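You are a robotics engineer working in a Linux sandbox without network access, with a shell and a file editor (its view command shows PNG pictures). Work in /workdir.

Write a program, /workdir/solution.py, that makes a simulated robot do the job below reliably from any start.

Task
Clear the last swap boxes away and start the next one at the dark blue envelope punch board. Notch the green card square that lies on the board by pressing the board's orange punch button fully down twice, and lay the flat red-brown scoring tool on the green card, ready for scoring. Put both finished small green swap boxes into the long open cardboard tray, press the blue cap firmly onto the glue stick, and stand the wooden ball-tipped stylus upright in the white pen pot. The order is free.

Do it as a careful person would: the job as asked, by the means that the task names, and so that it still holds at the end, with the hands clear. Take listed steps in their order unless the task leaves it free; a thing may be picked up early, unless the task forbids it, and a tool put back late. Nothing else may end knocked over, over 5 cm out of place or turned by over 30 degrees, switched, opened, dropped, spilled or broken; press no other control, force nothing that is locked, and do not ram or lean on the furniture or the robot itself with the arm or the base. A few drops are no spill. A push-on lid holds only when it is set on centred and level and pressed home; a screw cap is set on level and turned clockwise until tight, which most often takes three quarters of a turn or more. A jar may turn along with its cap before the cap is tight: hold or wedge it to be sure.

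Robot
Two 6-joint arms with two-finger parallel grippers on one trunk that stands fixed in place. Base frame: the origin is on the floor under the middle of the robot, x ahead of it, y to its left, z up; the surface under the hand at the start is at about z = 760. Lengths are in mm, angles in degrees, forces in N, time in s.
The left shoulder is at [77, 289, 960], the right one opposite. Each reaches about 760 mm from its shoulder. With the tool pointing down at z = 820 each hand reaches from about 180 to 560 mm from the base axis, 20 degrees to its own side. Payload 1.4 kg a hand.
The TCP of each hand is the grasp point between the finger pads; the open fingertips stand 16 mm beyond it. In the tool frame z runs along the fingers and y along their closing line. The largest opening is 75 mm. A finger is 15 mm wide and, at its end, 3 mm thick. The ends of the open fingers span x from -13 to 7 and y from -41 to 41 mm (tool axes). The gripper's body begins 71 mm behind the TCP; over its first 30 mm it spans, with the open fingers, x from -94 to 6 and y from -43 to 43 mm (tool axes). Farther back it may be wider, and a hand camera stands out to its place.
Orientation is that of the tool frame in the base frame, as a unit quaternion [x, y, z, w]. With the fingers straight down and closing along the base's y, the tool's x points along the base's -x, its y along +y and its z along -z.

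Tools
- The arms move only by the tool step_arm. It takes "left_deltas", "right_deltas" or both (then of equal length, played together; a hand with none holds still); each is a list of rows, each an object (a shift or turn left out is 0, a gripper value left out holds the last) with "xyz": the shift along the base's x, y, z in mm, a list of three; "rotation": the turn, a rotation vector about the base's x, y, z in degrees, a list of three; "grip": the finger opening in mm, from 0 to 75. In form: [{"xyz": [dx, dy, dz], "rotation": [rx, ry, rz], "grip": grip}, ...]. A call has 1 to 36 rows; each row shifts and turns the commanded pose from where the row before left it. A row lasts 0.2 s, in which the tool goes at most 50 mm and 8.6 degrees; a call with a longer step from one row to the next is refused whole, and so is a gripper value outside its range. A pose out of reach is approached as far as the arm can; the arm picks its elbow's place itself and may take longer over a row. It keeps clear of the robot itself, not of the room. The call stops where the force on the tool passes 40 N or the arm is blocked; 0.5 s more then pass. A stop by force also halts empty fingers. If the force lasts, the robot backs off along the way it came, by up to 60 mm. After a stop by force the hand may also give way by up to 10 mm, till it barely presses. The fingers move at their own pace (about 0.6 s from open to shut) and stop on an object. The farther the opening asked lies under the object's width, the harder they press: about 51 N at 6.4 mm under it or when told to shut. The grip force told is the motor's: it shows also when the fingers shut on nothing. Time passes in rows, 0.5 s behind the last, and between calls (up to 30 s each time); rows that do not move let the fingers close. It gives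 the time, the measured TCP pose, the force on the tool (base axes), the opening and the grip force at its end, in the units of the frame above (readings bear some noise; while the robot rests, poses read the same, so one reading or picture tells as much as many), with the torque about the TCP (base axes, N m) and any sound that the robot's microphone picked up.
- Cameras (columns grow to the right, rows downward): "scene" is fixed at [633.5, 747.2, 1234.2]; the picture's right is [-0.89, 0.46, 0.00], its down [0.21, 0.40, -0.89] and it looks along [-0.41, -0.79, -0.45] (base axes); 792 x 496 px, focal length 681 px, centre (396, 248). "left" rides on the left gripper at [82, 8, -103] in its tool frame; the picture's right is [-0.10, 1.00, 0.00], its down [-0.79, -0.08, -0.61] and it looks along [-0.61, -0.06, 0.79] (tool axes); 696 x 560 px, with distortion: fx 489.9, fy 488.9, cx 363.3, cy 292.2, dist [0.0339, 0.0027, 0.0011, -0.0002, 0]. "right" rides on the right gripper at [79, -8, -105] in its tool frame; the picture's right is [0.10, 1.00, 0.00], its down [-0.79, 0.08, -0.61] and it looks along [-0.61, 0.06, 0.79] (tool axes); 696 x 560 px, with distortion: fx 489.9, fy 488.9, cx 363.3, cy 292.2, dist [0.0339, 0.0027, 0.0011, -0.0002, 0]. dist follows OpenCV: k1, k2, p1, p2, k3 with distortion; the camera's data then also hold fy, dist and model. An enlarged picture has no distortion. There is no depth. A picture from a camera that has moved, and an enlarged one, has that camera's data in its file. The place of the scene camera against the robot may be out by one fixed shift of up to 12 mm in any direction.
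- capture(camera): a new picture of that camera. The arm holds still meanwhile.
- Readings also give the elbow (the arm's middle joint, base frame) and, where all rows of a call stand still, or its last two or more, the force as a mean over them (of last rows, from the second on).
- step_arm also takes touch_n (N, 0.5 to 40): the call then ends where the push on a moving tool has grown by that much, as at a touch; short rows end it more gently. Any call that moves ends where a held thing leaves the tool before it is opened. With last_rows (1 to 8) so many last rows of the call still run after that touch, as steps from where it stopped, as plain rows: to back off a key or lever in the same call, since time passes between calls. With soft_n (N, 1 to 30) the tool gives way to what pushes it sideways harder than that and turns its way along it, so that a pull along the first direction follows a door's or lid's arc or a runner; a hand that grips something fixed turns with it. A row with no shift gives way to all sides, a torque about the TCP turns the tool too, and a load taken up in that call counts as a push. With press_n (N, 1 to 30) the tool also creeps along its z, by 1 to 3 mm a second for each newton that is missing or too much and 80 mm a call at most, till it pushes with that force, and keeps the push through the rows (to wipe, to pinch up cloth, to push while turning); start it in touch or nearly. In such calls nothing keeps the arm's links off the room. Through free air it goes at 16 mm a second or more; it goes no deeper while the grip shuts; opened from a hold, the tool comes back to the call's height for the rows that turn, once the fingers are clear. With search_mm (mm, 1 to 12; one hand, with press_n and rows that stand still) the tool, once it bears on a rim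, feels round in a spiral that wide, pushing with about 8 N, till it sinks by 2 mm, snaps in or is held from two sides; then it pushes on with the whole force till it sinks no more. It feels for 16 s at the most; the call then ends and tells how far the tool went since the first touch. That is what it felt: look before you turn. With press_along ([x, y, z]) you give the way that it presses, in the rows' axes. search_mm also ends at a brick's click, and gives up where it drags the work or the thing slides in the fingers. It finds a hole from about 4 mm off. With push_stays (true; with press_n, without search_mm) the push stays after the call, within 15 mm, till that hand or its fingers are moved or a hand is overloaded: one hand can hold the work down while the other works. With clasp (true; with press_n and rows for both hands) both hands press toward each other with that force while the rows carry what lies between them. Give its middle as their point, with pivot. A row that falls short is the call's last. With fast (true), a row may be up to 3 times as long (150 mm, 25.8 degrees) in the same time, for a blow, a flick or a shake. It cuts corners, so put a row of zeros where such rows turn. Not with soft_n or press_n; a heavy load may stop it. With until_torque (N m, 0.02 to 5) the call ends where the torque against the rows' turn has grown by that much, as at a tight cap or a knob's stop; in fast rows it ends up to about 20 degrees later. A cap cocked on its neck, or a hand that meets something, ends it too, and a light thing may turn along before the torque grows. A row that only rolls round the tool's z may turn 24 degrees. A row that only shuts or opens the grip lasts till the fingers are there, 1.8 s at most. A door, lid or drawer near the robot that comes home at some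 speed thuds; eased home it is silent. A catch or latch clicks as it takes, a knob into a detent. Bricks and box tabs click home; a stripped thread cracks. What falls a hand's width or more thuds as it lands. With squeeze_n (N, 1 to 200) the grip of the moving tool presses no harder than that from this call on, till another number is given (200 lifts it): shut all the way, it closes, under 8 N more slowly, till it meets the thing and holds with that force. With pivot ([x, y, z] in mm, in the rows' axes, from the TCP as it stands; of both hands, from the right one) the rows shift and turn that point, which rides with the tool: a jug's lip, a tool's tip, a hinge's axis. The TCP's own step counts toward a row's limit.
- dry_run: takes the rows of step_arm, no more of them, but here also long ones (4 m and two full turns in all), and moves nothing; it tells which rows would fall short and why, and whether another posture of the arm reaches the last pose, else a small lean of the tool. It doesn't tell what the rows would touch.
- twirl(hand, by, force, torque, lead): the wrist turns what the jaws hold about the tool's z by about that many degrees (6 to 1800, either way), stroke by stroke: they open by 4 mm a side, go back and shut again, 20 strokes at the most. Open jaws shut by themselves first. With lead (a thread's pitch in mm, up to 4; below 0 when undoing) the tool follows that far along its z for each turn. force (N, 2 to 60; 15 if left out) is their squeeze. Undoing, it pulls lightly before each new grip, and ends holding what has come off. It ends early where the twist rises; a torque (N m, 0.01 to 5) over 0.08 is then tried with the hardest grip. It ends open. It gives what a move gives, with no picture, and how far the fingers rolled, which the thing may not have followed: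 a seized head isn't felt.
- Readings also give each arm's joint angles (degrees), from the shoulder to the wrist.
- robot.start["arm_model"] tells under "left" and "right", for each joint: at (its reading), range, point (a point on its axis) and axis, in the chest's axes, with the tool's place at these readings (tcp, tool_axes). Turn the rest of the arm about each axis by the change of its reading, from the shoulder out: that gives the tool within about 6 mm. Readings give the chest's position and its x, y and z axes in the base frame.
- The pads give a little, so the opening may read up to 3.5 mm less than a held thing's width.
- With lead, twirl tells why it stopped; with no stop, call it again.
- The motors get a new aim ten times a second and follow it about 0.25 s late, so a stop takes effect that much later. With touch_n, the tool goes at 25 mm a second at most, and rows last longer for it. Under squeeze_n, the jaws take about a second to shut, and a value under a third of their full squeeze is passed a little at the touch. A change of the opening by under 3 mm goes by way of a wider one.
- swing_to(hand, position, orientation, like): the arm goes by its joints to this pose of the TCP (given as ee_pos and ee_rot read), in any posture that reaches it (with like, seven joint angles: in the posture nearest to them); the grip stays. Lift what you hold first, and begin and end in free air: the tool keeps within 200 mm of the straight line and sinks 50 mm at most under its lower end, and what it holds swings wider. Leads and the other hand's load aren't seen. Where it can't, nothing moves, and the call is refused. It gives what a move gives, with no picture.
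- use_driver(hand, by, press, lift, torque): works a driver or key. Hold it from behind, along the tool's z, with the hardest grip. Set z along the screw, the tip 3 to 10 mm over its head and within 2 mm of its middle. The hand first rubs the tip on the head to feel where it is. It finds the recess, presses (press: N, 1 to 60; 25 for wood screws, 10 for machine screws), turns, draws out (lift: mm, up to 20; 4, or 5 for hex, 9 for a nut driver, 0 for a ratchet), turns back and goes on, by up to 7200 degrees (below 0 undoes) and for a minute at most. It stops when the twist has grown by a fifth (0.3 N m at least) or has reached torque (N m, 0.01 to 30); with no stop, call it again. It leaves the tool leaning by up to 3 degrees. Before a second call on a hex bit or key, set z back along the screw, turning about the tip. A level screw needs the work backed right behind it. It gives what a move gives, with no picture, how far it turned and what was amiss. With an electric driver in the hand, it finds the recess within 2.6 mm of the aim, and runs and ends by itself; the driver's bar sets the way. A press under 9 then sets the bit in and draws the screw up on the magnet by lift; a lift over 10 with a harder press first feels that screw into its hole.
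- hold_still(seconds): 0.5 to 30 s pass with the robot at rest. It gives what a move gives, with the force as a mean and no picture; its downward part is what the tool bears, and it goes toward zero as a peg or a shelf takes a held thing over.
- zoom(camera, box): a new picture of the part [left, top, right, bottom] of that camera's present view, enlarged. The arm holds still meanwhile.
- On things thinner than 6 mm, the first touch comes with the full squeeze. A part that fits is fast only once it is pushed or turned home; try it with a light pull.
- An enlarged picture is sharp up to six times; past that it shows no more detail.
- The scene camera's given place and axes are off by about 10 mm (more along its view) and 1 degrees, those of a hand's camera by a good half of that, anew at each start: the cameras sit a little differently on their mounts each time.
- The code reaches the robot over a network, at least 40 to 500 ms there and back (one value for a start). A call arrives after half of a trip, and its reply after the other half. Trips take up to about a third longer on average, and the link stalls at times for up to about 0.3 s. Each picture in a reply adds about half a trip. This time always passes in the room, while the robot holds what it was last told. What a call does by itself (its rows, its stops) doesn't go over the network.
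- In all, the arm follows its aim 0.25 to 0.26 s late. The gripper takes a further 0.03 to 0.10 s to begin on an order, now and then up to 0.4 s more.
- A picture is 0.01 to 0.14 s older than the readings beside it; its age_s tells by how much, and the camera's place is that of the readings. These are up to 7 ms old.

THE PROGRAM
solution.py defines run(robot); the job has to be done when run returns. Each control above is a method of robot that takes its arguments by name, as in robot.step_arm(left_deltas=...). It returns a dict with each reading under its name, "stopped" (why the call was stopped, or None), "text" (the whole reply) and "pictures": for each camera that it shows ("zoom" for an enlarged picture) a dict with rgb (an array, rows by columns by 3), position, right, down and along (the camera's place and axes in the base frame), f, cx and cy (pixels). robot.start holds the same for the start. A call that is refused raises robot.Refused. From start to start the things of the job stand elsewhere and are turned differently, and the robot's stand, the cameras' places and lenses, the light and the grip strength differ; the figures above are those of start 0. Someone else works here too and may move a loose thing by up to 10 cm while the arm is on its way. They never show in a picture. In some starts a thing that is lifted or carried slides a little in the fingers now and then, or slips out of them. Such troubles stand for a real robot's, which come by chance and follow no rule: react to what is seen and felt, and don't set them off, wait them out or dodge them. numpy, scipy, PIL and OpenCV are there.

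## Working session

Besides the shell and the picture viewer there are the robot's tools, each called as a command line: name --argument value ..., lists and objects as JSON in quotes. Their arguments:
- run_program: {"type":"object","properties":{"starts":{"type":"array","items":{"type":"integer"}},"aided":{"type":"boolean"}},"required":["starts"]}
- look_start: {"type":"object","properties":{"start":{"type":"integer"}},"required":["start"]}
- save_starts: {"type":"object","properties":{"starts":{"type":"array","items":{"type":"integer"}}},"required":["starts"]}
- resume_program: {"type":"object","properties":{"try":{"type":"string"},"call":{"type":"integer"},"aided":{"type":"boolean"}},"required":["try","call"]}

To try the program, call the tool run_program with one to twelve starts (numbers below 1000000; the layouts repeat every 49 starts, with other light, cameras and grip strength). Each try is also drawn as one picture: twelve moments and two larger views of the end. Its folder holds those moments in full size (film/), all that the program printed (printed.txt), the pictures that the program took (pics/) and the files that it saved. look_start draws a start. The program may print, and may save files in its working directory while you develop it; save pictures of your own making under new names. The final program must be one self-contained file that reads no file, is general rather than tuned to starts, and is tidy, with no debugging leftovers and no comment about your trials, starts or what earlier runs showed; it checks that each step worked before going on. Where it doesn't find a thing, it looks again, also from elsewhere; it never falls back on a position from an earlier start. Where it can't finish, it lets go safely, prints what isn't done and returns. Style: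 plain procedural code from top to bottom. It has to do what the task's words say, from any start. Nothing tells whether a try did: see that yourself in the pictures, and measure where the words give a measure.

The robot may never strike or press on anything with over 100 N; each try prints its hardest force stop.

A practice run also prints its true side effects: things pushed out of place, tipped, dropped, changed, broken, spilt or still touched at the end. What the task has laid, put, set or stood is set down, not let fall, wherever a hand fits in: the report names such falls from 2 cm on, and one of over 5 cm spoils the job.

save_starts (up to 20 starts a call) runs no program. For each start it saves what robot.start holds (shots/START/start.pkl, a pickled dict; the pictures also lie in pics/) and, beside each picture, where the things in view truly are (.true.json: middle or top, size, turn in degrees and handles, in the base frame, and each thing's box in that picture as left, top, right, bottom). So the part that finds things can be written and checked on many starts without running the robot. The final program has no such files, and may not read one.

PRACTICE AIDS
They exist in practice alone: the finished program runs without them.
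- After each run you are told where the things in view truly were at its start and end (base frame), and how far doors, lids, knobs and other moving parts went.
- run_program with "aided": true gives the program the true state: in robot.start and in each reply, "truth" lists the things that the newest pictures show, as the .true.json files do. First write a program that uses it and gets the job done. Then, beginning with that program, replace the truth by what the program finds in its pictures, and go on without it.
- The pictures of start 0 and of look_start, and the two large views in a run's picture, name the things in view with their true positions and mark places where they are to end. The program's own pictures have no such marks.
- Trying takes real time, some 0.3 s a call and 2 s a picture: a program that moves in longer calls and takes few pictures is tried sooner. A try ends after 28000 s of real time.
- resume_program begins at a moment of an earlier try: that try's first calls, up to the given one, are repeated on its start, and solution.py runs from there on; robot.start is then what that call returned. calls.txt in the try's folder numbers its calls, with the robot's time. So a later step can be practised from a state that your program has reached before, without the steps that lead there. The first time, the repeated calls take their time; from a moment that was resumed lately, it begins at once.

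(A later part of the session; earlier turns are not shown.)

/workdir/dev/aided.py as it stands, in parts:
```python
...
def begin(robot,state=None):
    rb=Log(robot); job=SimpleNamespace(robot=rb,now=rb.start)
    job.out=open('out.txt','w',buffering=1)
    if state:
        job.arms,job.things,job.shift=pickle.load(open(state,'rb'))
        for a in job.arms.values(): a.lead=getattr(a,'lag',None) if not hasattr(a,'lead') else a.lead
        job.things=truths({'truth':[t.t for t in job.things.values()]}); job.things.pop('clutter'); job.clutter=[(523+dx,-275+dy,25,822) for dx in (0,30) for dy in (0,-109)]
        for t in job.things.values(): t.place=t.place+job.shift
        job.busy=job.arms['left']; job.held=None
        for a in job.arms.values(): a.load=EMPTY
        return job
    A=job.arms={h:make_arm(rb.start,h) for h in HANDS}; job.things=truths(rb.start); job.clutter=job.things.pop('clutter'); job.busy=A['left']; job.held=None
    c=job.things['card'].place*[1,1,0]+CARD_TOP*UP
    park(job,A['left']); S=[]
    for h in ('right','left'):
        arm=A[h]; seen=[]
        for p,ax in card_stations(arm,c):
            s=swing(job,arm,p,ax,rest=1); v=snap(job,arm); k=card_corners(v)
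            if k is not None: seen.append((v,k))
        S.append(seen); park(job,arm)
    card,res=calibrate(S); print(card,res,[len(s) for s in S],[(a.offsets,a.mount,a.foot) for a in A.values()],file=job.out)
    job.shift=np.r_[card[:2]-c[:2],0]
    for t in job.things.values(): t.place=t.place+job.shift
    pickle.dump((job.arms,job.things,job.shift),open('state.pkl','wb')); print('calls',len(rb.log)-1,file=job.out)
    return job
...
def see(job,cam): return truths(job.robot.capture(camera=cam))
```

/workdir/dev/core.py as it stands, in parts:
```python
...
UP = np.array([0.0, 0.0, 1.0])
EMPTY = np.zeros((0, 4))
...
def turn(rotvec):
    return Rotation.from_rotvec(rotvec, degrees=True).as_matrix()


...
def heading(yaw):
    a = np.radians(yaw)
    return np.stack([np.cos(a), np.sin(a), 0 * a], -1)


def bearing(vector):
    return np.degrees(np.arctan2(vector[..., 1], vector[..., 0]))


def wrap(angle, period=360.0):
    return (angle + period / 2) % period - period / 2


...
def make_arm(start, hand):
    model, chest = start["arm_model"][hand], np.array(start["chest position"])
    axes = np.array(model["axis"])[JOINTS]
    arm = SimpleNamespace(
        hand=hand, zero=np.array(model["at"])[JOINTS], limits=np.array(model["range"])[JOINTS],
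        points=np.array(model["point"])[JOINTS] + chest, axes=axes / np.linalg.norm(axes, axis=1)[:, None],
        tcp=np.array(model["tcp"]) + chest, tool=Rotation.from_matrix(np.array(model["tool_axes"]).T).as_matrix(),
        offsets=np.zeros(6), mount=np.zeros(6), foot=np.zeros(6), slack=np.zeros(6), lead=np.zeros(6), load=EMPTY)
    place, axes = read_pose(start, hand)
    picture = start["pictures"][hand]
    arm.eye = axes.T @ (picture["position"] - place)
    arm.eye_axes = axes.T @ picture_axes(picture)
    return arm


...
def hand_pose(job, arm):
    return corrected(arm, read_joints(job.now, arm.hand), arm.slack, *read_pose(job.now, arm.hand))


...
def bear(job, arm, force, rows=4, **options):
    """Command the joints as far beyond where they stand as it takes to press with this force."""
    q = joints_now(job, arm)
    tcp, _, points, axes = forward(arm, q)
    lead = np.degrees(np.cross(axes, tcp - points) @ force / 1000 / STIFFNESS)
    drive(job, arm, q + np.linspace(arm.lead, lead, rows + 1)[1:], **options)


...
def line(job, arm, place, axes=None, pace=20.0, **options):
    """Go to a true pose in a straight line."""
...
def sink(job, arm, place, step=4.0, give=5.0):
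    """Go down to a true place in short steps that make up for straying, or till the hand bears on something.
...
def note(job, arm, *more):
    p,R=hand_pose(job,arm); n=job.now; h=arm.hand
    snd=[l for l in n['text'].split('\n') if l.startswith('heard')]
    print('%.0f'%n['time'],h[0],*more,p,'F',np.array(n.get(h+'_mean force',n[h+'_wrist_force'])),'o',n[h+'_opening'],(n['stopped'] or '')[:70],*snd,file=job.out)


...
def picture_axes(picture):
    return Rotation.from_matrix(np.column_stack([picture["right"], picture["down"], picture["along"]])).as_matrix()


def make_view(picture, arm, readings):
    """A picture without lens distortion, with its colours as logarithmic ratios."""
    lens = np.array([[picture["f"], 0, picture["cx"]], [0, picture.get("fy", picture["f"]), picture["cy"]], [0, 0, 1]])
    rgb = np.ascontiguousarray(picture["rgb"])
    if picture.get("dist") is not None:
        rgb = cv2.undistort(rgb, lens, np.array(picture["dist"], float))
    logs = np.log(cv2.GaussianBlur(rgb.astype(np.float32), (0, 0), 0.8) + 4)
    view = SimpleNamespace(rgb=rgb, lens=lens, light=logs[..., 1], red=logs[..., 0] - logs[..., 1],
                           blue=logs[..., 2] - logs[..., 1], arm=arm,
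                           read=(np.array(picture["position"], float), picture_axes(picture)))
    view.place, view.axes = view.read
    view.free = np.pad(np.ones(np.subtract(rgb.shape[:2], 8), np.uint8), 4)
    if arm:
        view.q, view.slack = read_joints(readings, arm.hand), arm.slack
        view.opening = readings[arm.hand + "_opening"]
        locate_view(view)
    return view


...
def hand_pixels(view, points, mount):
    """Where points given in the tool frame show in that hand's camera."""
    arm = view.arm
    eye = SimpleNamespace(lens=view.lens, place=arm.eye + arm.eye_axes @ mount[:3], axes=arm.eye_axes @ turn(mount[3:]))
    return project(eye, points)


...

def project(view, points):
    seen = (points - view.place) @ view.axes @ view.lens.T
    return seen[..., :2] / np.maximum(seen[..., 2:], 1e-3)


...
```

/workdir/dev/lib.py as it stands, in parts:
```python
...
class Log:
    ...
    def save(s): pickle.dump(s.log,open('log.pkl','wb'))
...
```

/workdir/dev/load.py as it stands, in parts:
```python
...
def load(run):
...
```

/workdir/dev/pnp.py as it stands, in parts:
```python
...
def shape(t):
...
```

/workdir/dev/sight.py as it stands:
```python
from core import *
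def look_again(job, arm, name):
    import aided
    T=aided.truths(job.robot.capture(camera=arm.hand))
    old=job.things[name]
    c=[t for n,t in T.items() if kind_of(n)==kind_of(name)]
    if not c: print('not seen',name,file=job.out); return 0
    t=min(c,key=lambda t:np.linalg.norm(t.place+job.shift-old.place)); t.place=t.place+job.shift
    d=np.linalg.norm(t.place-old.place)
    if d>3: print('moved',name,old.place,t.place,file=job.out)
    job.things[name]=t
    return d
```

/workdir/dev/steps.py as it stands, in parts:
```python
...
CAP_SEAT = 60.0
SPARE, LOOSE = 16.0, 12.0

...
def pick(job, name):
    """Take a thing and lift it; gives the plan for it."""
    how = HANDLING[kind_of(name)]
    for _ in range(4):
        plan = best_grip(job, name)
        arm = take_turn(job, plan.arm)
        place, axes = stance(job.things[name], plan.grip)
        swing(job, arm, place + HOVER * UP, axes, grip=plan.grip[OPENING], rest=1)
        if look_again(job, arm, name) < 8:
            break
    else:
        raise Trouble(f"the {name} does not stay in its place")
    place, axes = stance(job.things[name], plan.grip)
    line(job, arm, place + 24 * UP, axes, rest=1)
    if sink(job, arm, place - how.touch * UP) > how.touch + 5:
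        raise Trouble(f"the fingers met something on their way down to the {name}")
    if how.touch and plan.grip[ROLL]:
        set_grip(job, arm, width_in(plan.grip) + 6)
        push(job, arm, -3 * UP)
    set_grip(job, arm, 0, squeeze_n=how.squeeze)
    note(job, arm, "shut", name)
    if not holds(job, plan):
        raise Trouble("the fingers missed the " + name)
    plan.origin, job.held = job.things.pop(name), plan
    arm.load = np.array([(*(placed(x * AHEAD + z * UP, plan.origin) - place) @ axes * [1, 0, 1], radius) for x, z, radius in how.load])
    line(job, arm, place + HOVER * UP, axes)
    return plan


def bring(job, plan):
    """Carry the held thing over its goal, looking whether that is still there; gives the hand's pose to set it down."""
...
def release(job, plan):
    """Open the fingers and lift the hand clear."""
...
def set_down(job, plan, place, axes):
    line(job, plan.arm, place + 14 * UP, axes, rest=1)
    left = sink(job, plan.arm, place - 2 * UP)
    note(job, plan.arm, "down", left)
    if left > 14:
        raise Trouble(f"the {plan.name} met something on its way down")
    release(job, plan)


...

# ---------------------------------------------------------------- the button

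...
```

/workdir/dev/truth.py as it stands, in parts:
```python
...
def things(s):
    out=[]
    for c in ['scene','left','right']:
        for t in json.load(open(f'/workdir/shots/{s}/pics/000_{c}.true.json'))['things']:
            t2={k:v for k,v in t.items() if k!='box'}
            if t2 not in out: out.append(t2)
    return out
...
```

View /workdir/view/m1.png

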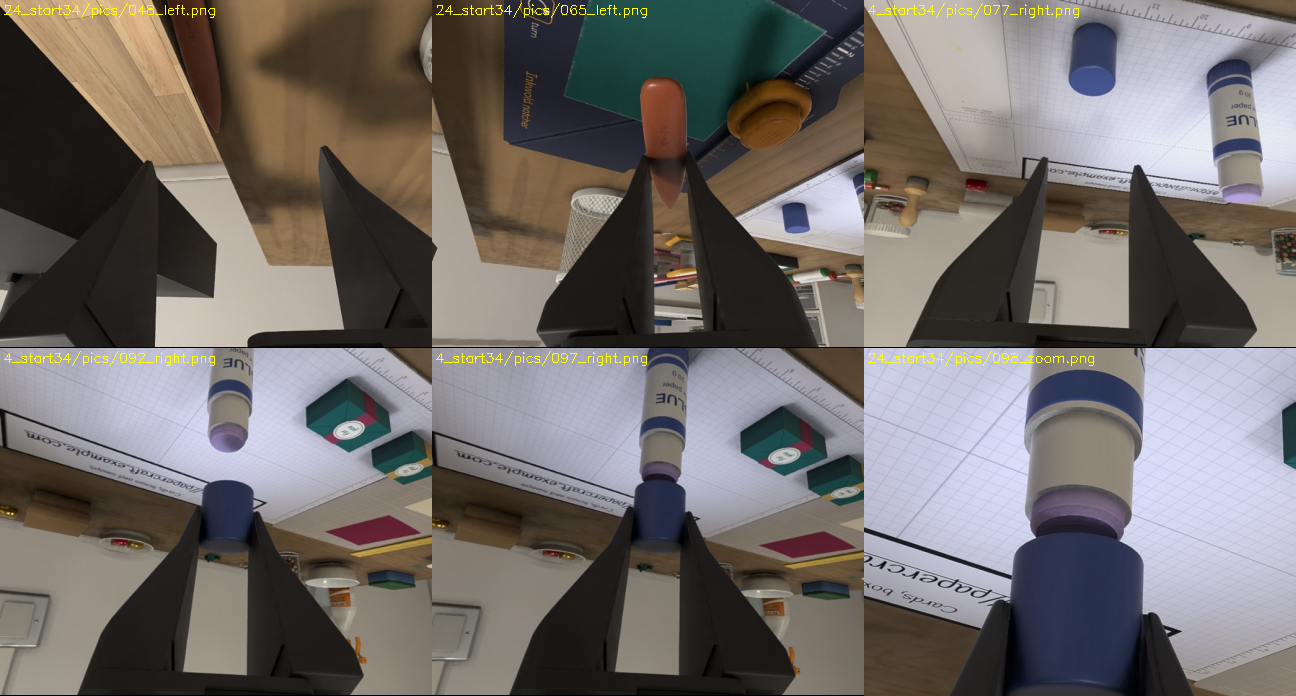

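```bash
cd /workdir; python3 - <<'E'
s=open('/workdir/dev/steps.py').read()
s=s.replace("SPARE, LOOSE = 16.0, 12.0","SPARE = 16.0").replace("LOOSE","SPARE")
s=s.replace("left = sink(job, plan.arm, place - 2 * UP)","left = sink(job, plan.arm, place + (1 if plan.name == 'tool' else -1) * UP)")
s=s.replace('''# ---------------------------------------------------------------- the button''','''# ---------------------------------------------------------------- the cap

CAP_RADIUS, STICK_RADIUS = 12.75, 12.0


def cylinder_axis(view, middle, radius, heights):
    """Where a dark upright cylinder near that middle stands, from the bearings of its two sides at these heights."""
    for reach in (5.0, 1.5):
        across, bearings = heading(bearing(middle - view.place) + 90), []
        steps = radius + np.arange(-reach, reach, 0.05)
        for side in (-1, 1):
            points = middle + side * steps[:, None] * across + heights[:, None, None] * UP
            rise = np.gradient(cv2.GaussianBlur(sample(view.rgb[..., 0], project(view, points)), (0, 0), 2.5, sigmaY=0.5), axis=1)
            edge = (np.clip(rise - 0.5 * rise.max(1, keepdims=True), 0, None) + 1e-6) * (np.abs(steps - steps[rise.argmax(1), None]) < 0.6)
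            bearings.append(bearing(middle + side * np.median(edge @ steps / edge.sum(1)) * across - view.place))
        half = wrap(bearings[1] - bearings[0]) / 2
        middle = view.place + radius / np.sin(np.radians(half)) * heading(bearings[0] + half) + (middle - view.place)[2] * UP
    return middle


def cap_offset(job, plan):
    """How far the stick stands beside the held cap, from an enlarged picture."""
    place, axes = hand_pose(job, plan.arm)
    cap, stick = place + axes @ plan.foot, job.things["stick"].place
    view = enlarged(job, plan.arm, (cap + stick + 60 * UP) / 2, 90)
    cap = cylinder_axis(view, cap, CAP_RADIUS, np.linspace(2, 7, 21))
    stick = cylinder_axis(view, stick, STICK_RADIUS, np.linspace(50, 55, 21))
    return cap, stick


# ---------------------------------------------------------------- the button''')
s=s.replace('''    plan.origin, job.held = job.things.pop(name), plan
''','''    plan.origin, job.held = job.things.pop(name), plan
    place, axes = hand_pose(job, arm)
    plan.foot = (plan.origin.place - place) @ axes * [1, 0, 1]
''')
open('/workdir/dev/steps.py','w').write(s)
s=open('/workdir/dev/core.py').read()
s=s.replace('''def project(view''','''def enlarged(job, arm, target, half):
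    """An enlarged picture from the hand, of so many pixels to either side of a target."""
    place, axes = hand_pose(job, arm)
    eye = SimpleNamespace(arm=arm, lens=arm.lens)
    middle = np.clip(hand_pixels(eye, (target - place) @ axes, arm.mount), half, arm.size - half).astype(int)
    picture = job.robot.zoom(camera=arm.hand, box=[*(middle - half).tolist(), *(middle + half).tolist()])["pictures"]["zoom"]
    return make_view(picture, arm, job.now)


def sample(image, pixels):
    return cv2.remap(image.astype(np.float32), pixels.astype(np.float32), None, cv2.INTER_LINEAR, borderMode=cv2.BORDER_REPLICATE)


def project(view''')
s=s.replace('''    arm.eye_axes = axes.T @ picture_axes(picture)
''','''    arm.eye_axes = axes.T @ picture_axes(picture)
    arm.lens, arm.size = picture_lens(picture), np.array(picture["rgb"].shape[1::-1])
''')
s=s.replace('''    lens = np.array([[picture["f"], 0, picture["cx"]], [0, picture.get("fy", picture["f"]), picture["cy"]], [0, 0, 1]])
    rgb = np.ascontiguousarray(picture["rgb"])
''','''    lens, rgb = picture_lens(picture), np.ascontiguousarray(picture["rgb"])
''').replace('''def make_view(''','''def picture_lens(picture):
    return np.array([[picture["f"], 0, picture["cx"]], [0, picture.get("fy", picture["f"]), picture["cy"]], [0, 0, 1]])


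def make_view(''')
open('/workdir/dev/core.py','w').write(s)
s=open('/workdir/dev/aided.py').read()
s=s.replace("for a in job.arms.values(): a.load=EMPTY","for a in job.arms.values(): a.load=EMPTY; a.lens=picture_lens(pickle.load(open('/workdir/shots/34/start.pkl','rb'))['pictures'][a.hand]); a.size=np.array([696,560])")
open('/workdir/dev/aided.py','w').write(s)
E
cat > solution.py <<'E'
import sys; sys.path.insert(0,'/workdir/dev')
from aided import *
np.set_printoptions(precision=2)
def run(robot):
    job=begin(robot,'/workdir/runs/009_start34/state.pkl')
    plan=pick(job,'cap'); arm=plan.arm
    p,ax=bring(job,plan)
    line(job,arm,p+36*UP,ax,rest=1); sink(job,arm,p+26*UP)
    for i in range(10):
        c,s=cap_offset(job,plan); h,A=hand_pose(job,arm); d=(s-c)*[1,1,0]
        job.things['stick'].place=s
        p=(h+d)*[1,1,0]+p[2]*UP
        print(i,'cap in hand',(c-h)@A,'stick',s,'off',d@turn(bearing(s-arm.points[0])*UP),file=job.out)
        tr=[]
        for z in (22,18,14,10):
            left=sink(job,arm,p+z*UP); tr.append(((hand_pose(job,arm)[0]-p)@turn(bearing(s-arm.points[0])*UP)).round(1).tolist())
            if left>2: break
        note(job,arm,'peck',tr)
        if i==9: break
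        line(job,arm,p+36*UP,ax,pace=12); line(job,arm,p+29*UP,ax,rest=1); sink(job,arm,p+26*UP)
    for f in (3,6,10,14):
        bear(job,arm,-f*UP,rest=3); note(job,arm,f)
    plan.foot=plan.foot
    c,s=cap_offset(job,plan); print(c,s,file=job.out)
    bear(job,arm,-1*UP,rest=1); release(job,plan); see(job,'right')
    job.robot.save()
E
```

```text
(no output)
```

resume_program --try "009_start34" --call 35 --aided true

```text
start 34: the program ran to its end; ended at 203 s after 125 calls; force stops 0; side effects: none; picture: runs/025_start34/film.png
truly, at the start (base frame, mm): orange punch button middle [399.0, 50.0, 787.0], slid to -0.0 (shut 0.0, open 8.0); swap box middle [549.0, 215.0, 773.0], turned -90.0 degrees; cardboard tray top [296.0, 332.0, 764.0], turned -174.0 degrees; swap box middle [549.0, 125.0, 773.0], turned -90.0 degrees; glue stick middle [549.0, 15.0, 804.0], turned -90.0 degrees; scoring tool middle [213.0, -185.0, 763.0], turned -96.0 degrees; card square middle [335.0, 50.0, 768.0]; ball stylus middle [444.0, -280.0, 764.0], turned 44.0 degrees; pen pot top [362.0, -179.0, 764.0], turned -97.0 degrees; pen pot middle [362.0, -179.0, 809.0], turned -97.0 degrees; envelope punch board middle [341.0, 49.0, 771.0], turned -90.0 degrees; cardboard tray middle [296.0, 332.0, 774.0], turned -174.0 degrees; glue stick cap middle [550.0, -70.0, 778.0], turned -90.0 degrees; circle punch lever middle [547.0, -276.0, 802.0], turned to -0.0 degrees (shut 0.0, open 7.0); circle punch middle [553.0, -275.0, 775.0], turned -86.0 degrees; heart punch lever middle [554.0, -385.0, 803.0], turned to -0.0 degrees (shut 0.0, open 7.0)
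truly, at the end (base frame, mm): orange punch button middle [399.0, 50.0, 787.0], slid to -0.0 (shut 0.0, open 8.0); swap box middle [549.0, 215.0, 773.0], turned -90.0 degrees; cardboard tray top [296.0, 332.0, 764.0], turned -174.0 degrees; swap box middle [549.0, 125.0, 773.0], turned -90.0 degrees; glue stick middle [540.0, 10.0, 804.0], turned -88.0 degrees; scoring tool middle [213.0, -185.0, 763.0], turned -96.0 degrees; card square middle [335.0, 50.0, 768.0]; ball stylus middle [444.0, -280.0, 764.0], turned 44.0 degrees; pen pot top [362.0, -179.0, 764.0], turned -97.0 degrees; glue stick cap middle [540.0, 10.0, 838.0], turned -70.0 degrees; grid paper pad middle [649.0, 35.0, 762.0], turned -86.0 degrees; envelope punch board middle [341.0, 49.0, 771.0], turned -90.0 degrees; web address sign middle [760.0, 50.0, 764.0]; cardboard tray middle [296.0, 332.0, 774.0], turned -174.0 degrees; pen pot middle [362.0, -179.0, 809.0], turned -97.0 degrees; circle punch lever middle [547.0, -276.0, 802.0], turned to -0.0 degrees (shut 0.0, open 7.0)
truly, parts that move: orange punch button slides from 0 (shut) to 8 (open) mm: -0 at the start, -0 to -0 on the way, -0 at the end; circle punch lever turns from 0 (shut) to 7 (open) degrees: -0 at the start, -0 to -0 on the way, -0 at the end; heart punch lever turns from 0 (shut) to 7 (open) degrees: -0 at the start, -0 to -0 on the way, -0 at the end; flower embosser lever turns from 0 (shut) to 7 (open) degrees: -0 at the start, -0 to -0 on the way, -0 at the end
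```

```bash
cd /workdir; R=$(ls -d runs/* | tail -1); cat $R/out.txt
```

```text
81 r shut cap [540.96 -72.37 790.44] F [-1.66 -1.37  1.24] o 24.3 
0 cap in hand [ 7.54  0.26 26.56] stick [544.9   14.43 764.  ] off [-6.17 -0.17  0.  ]
94 r peck [[0.5, 0.1, 18.5], [0.5, 0.1, 18.5], [0.5, -0.2, 16.4]] [538.6   10.12 866.87] F [6.1 4.2 1.1] o 24.3 
1 cap in hand [ 7.61  0.16 26.52] stick [544.52  14.47 764.  ] off [-0.5  -0.14  0.  ]
107 r peck [[0.7, 0.4, 20.5], [5.4, 1.2, 19.4], [0.7, 0.2, 14.8], [-2.1, 0.1, 8.5]] [535.72   9.18 858.96] F [3.1 2.1 1.4] o 24.3 
2 cap in hand [ 7.31  0.19 26.67] stick [544.66  14.97 764.  ] off [1.82 0.16 0.  ]
114 r peck [[0.7, -0.6, 24.7]] [538.64  10.65 875.16] F [-4.4 -3.9 -0.1] o 24.3 
3 cap in hand [ 7.37  0.16 26.65] stick [544.89  14.59 764.  ] off [-0.   -1.52  0.  ]
128 r peck [[-0.0, 0.9, 23.2], [1.1, -0.8, 16.2], [1.1, -0.2, 15.5], [-5.7, -0.4, 3.7]] [533.32   6.93 854.23] F [ 2.3  1.2 -0.4] o 24.3 
4 cap in hand [ 7.65  0.08 26.47] stick [543.29  13.35 764.  ] off [-1.19 -0.87  0.  ]
137 r peck [[0.7, 1.1, 21.3], [2.2, 0.0, 20.4]] [538.44  10.52 870.91] F [5.7 3.6 2.3] o 24.3 
5 cap in hand [ 7.43  0.04 26.6 ] stick [543.03  14.23 764.  ] off [ 1.67 -0.3   0.  ]
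142 r peck [[1.2, 0.0, 25.5]] [537.2   10.92 876.  ] F [-3.  -2.1  0.8] o 24.3 
6 cap in hand [ 7.59  0.11 26.51] stick [543.36  14.21 764.  ] off [ 1.28 -0.88  0.  ]
156 r peck [[0.2, 0.1, 21.9], [2.2, -0.6, 20.0], [-1.9, -0.5, 12.6], [-2.6, -0.3, 11.4]] [534.58   8.44 861.92] F [-4.3 -2.2  0.3] o 24.3 
7 cap in hand [ 7.32  0.05 26.68] stick [543.56  13.83 764.  ] off [-1.    0.39  0.  ]
166 r peck [[0.3, -0.2, 22.0], [2.0, 0.3, 19.4], [-5.6, 0.5, 10.3], [-5.6, 0.5, 10.3]] [531.52   7.11 860.77] F [6.1 3.6 0.8] o 24.3 
8 cap in hand [ 7.29  0.38 26.7 ] stick [543.52  14.13 764.  ] off [ 0.7  -0.43  0.  ]
179 r peck [[0.4, -0.3, 22.9], [3.8, -0.1, 15.6], [2.7, -0.2, 15.5], [2.6, 0.4, 14.8]] [538.53  11.46 865.26] F [4.8 3.6 5. ] o 24.3 
9 cap in hand [ 7.61  0.2  26.5 ] stick [543.23  14.49 764.  ] off [0.78 0.21 0.  ]
190 r peck [[-0.5, -0.6, 23.0], [1.5, -0.9, 18.7], [4.2, -0.5, 15.3], [-2.5, 0.1, 1.7]] [534.35   9.03 852.16] F [6.9 5.3 1.6] o 24.3 
192 r 3 [532.22   7.66 851.7 ] F [-5.51 -3.3   1.68] o 24.3 
194 r 6 [531.02   7.18 850.25] F [-5.09 -3.9   4.05] o 24.3 
196 r 10 [530.18   7.17 848.29] F [-2.31 -1.48  7.99] o 24.3 
198 r 14 [531.11   8.15 845.03] F [ 2.36  1.53 12.04] o 24.3  heard: snap
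[537.63  12.02 818.47] [534.57  10.01 764.  ]
```

```bash
cd /workdir && ls -la . dev runs | head -100
```

```text
.:
total 40
drwxr-xr-x  8 agent agent 4096 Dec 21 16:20 .
drwxr-xr-x 22 root  root  4096 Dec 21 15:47 ..
drwxr-xr-x  3 agent agent 4096 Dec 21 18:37 dev
drwxr-xr-x  2 agent agent 4096 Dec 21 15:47 pics
drwxr-xr-x 28 agent agent 4096 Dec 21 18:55 runs
drwxr-xr-x 41 agent agent 4096 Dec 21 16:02 shots
-rw-r--r--  1 agent agent 1169 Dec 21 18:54 solution.py
drwxr-xr-x  3 agent agent 4096 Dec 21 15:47 start0
drwxr-xr-x  2 agent agent 4096 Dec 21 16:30 view

dev:
total 248
drwxr-xr-x 3 agent agent  4096 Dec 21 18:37 .
drwxr-xr-x 8 agent agent  4096 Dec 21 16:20 ..
drwxr-xr-x 2 agent agent  4096 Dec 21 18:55 __pycache__
-rw-r--r-- 1 agent agent 56496 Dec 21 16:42 abs.pkl
-rw-r--r-- 1 agent agent  3189 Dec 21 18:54 aided.py
-rw-r--r-- 1 agent agent  4616 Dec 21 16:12 ba.py
-rw-r--r-- 1 agent agent  2899 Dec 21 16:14 ba2.py
-rw-r--r-- 1 agent agent   880 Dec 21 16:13 ba_an.py
-rw-r--r-- 1 agent agent  1847 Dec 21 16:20 colours.py
-rw-r--r-- 1 agent agent 28497 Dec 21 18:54 core.py
-rw-r--r-- 1 agent agent 24682 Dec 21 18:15 core_old.py
-rw-r--r-- 1 agent agent  1794 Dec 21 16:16 fitmodel.py
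-rw-r--r-- 1 agent agent  2303 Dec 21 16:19 lib.py
-rw-r--r-- 1 agent agent  1011 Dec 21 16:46 load.py
-rw-r--r-- 1 agent agent   850 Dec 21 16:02 montage.py
-rw-r--r-- 1 agent agent  2934 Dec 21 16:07 pnp.py
-rw-r--r-- 1 agent agent   736 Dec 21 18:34 show.py
-rw-r--r-- 1 agent agent   504 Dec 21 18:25 sight.py
-rw-r--r-- 1 agent agent 12042 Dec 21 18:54 steps.py
-rw-r--r-- 1 agent agent  1337 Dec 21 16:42 t_abs.py
-rw-r--r-- 1 agent agent   795 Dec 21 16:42 t_abs2.py
-rw-r--r-- 1 agent agent   549 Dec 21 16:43 t_c2.py
-rw-r--r-- 1 agent agent   427 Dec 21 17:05 t_cal.py
-rw-r--r-- 1 agent agent  1520 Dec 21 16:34 t_card.py
-rw-r--r-- 1 agent agent   833 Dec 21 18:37 t_dry.py
-rw-r--r-- 1 agent agent   979 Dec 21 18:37 t_dry2.py
-rw-r--r-- 1 agent agent  1026 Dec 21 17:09 t_hand.py
-rw-r--r-- 1 agent agent   631 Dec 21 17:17 t_kp.py
-rw-r--r-- 1 agent agent  2692 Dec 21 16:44 t_lev.py
-rw-r--r-- 1 agent agent  1353 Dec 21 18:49 t_plan.py
-rw-r--r-- 1 agent agent   696 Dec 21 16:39 t_tip.py
-rw-r--r-- 1 agent agent  1551 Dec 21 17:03 t_truth.py
-rw-r--r-- 1 agent agent  1025 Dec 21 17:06 t_truth2.py
-rw-r--r-- 1 agent agent   901 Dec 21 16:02 truth.py

runs:
total 112
drwxr-xr-x 28 agent agent 4096 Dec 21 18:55 .
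drwxr-xr-x  8 agent agent 4096 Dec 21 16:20 ..
drwxr-xr-x  3 agent agent 4096 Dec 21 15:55 002_start1
drwxr-xr-x  4 agent agent 4096 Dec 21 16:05 004_start0
drwxr-xr-x  4 agent agent 4096 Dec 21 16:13 005_start2
drwxr-xr-x  4 agent agent 4096 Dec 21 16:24 006_start2
drwxr-xr-x  4 agent agent 4096 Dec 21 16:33 007_start11
drwxr-xr-x  4 agent agent 4096 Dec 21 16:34 007_start4
drwxr-xr-x  4 agent agent 4096 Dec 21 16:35 007_start5
drwxr-xr-x  4 agent agent 4096 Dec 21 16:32 007_start8
drwxr-xr-x  4 agent agent 4096 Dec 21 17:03 008_start34
drwxr-xr-x  4 agent agent 4096 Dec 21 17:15 009_start34
drwxr-xr-x  4 agent agent 4096 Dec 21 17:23 010_start34
drwxr-xr-x  3 agent agent 4096 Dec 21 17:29 011_start34
drwxr-xr-x  3 agent agent 4096 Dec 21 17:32 012_start34
drwxr-xr-x  3 agent agent 4096 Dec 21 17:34 013_start34
drwxr-xr-x  3 agent agent 4096 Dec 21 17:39 014_start34
drwxr-xr-x  4 agent agent 4096 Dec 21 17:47 015_start34
drwxr-xr-x  4 agent agent 4096 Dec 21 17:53 016_start34
drwxr-xr-x  4 agent agent 4096 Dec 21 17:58 017_start34
drwxr-xr-x  4 agent agent 4096 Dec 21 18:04 018_start34
drwxr-xr-x  4 agent agent 4096 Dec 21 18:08 019_start34
drwxr-xr-x  4 agent agent 4096 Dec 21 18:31 020_start34
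drwxr-xr-x  4 agent agent 4096 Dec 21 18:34 021_start34
drwxr-xr-x  3 agent agent 4096 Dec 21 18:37 022_start34
drwxr-xr-x  4 agent agent 4096 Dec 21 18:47 023_start34
drwxr-xr-x  4 agent agent 4096 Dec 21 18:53 024_start34
drwxr-xr-x  4 agent agent 4096 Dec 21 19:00 025_start34
```

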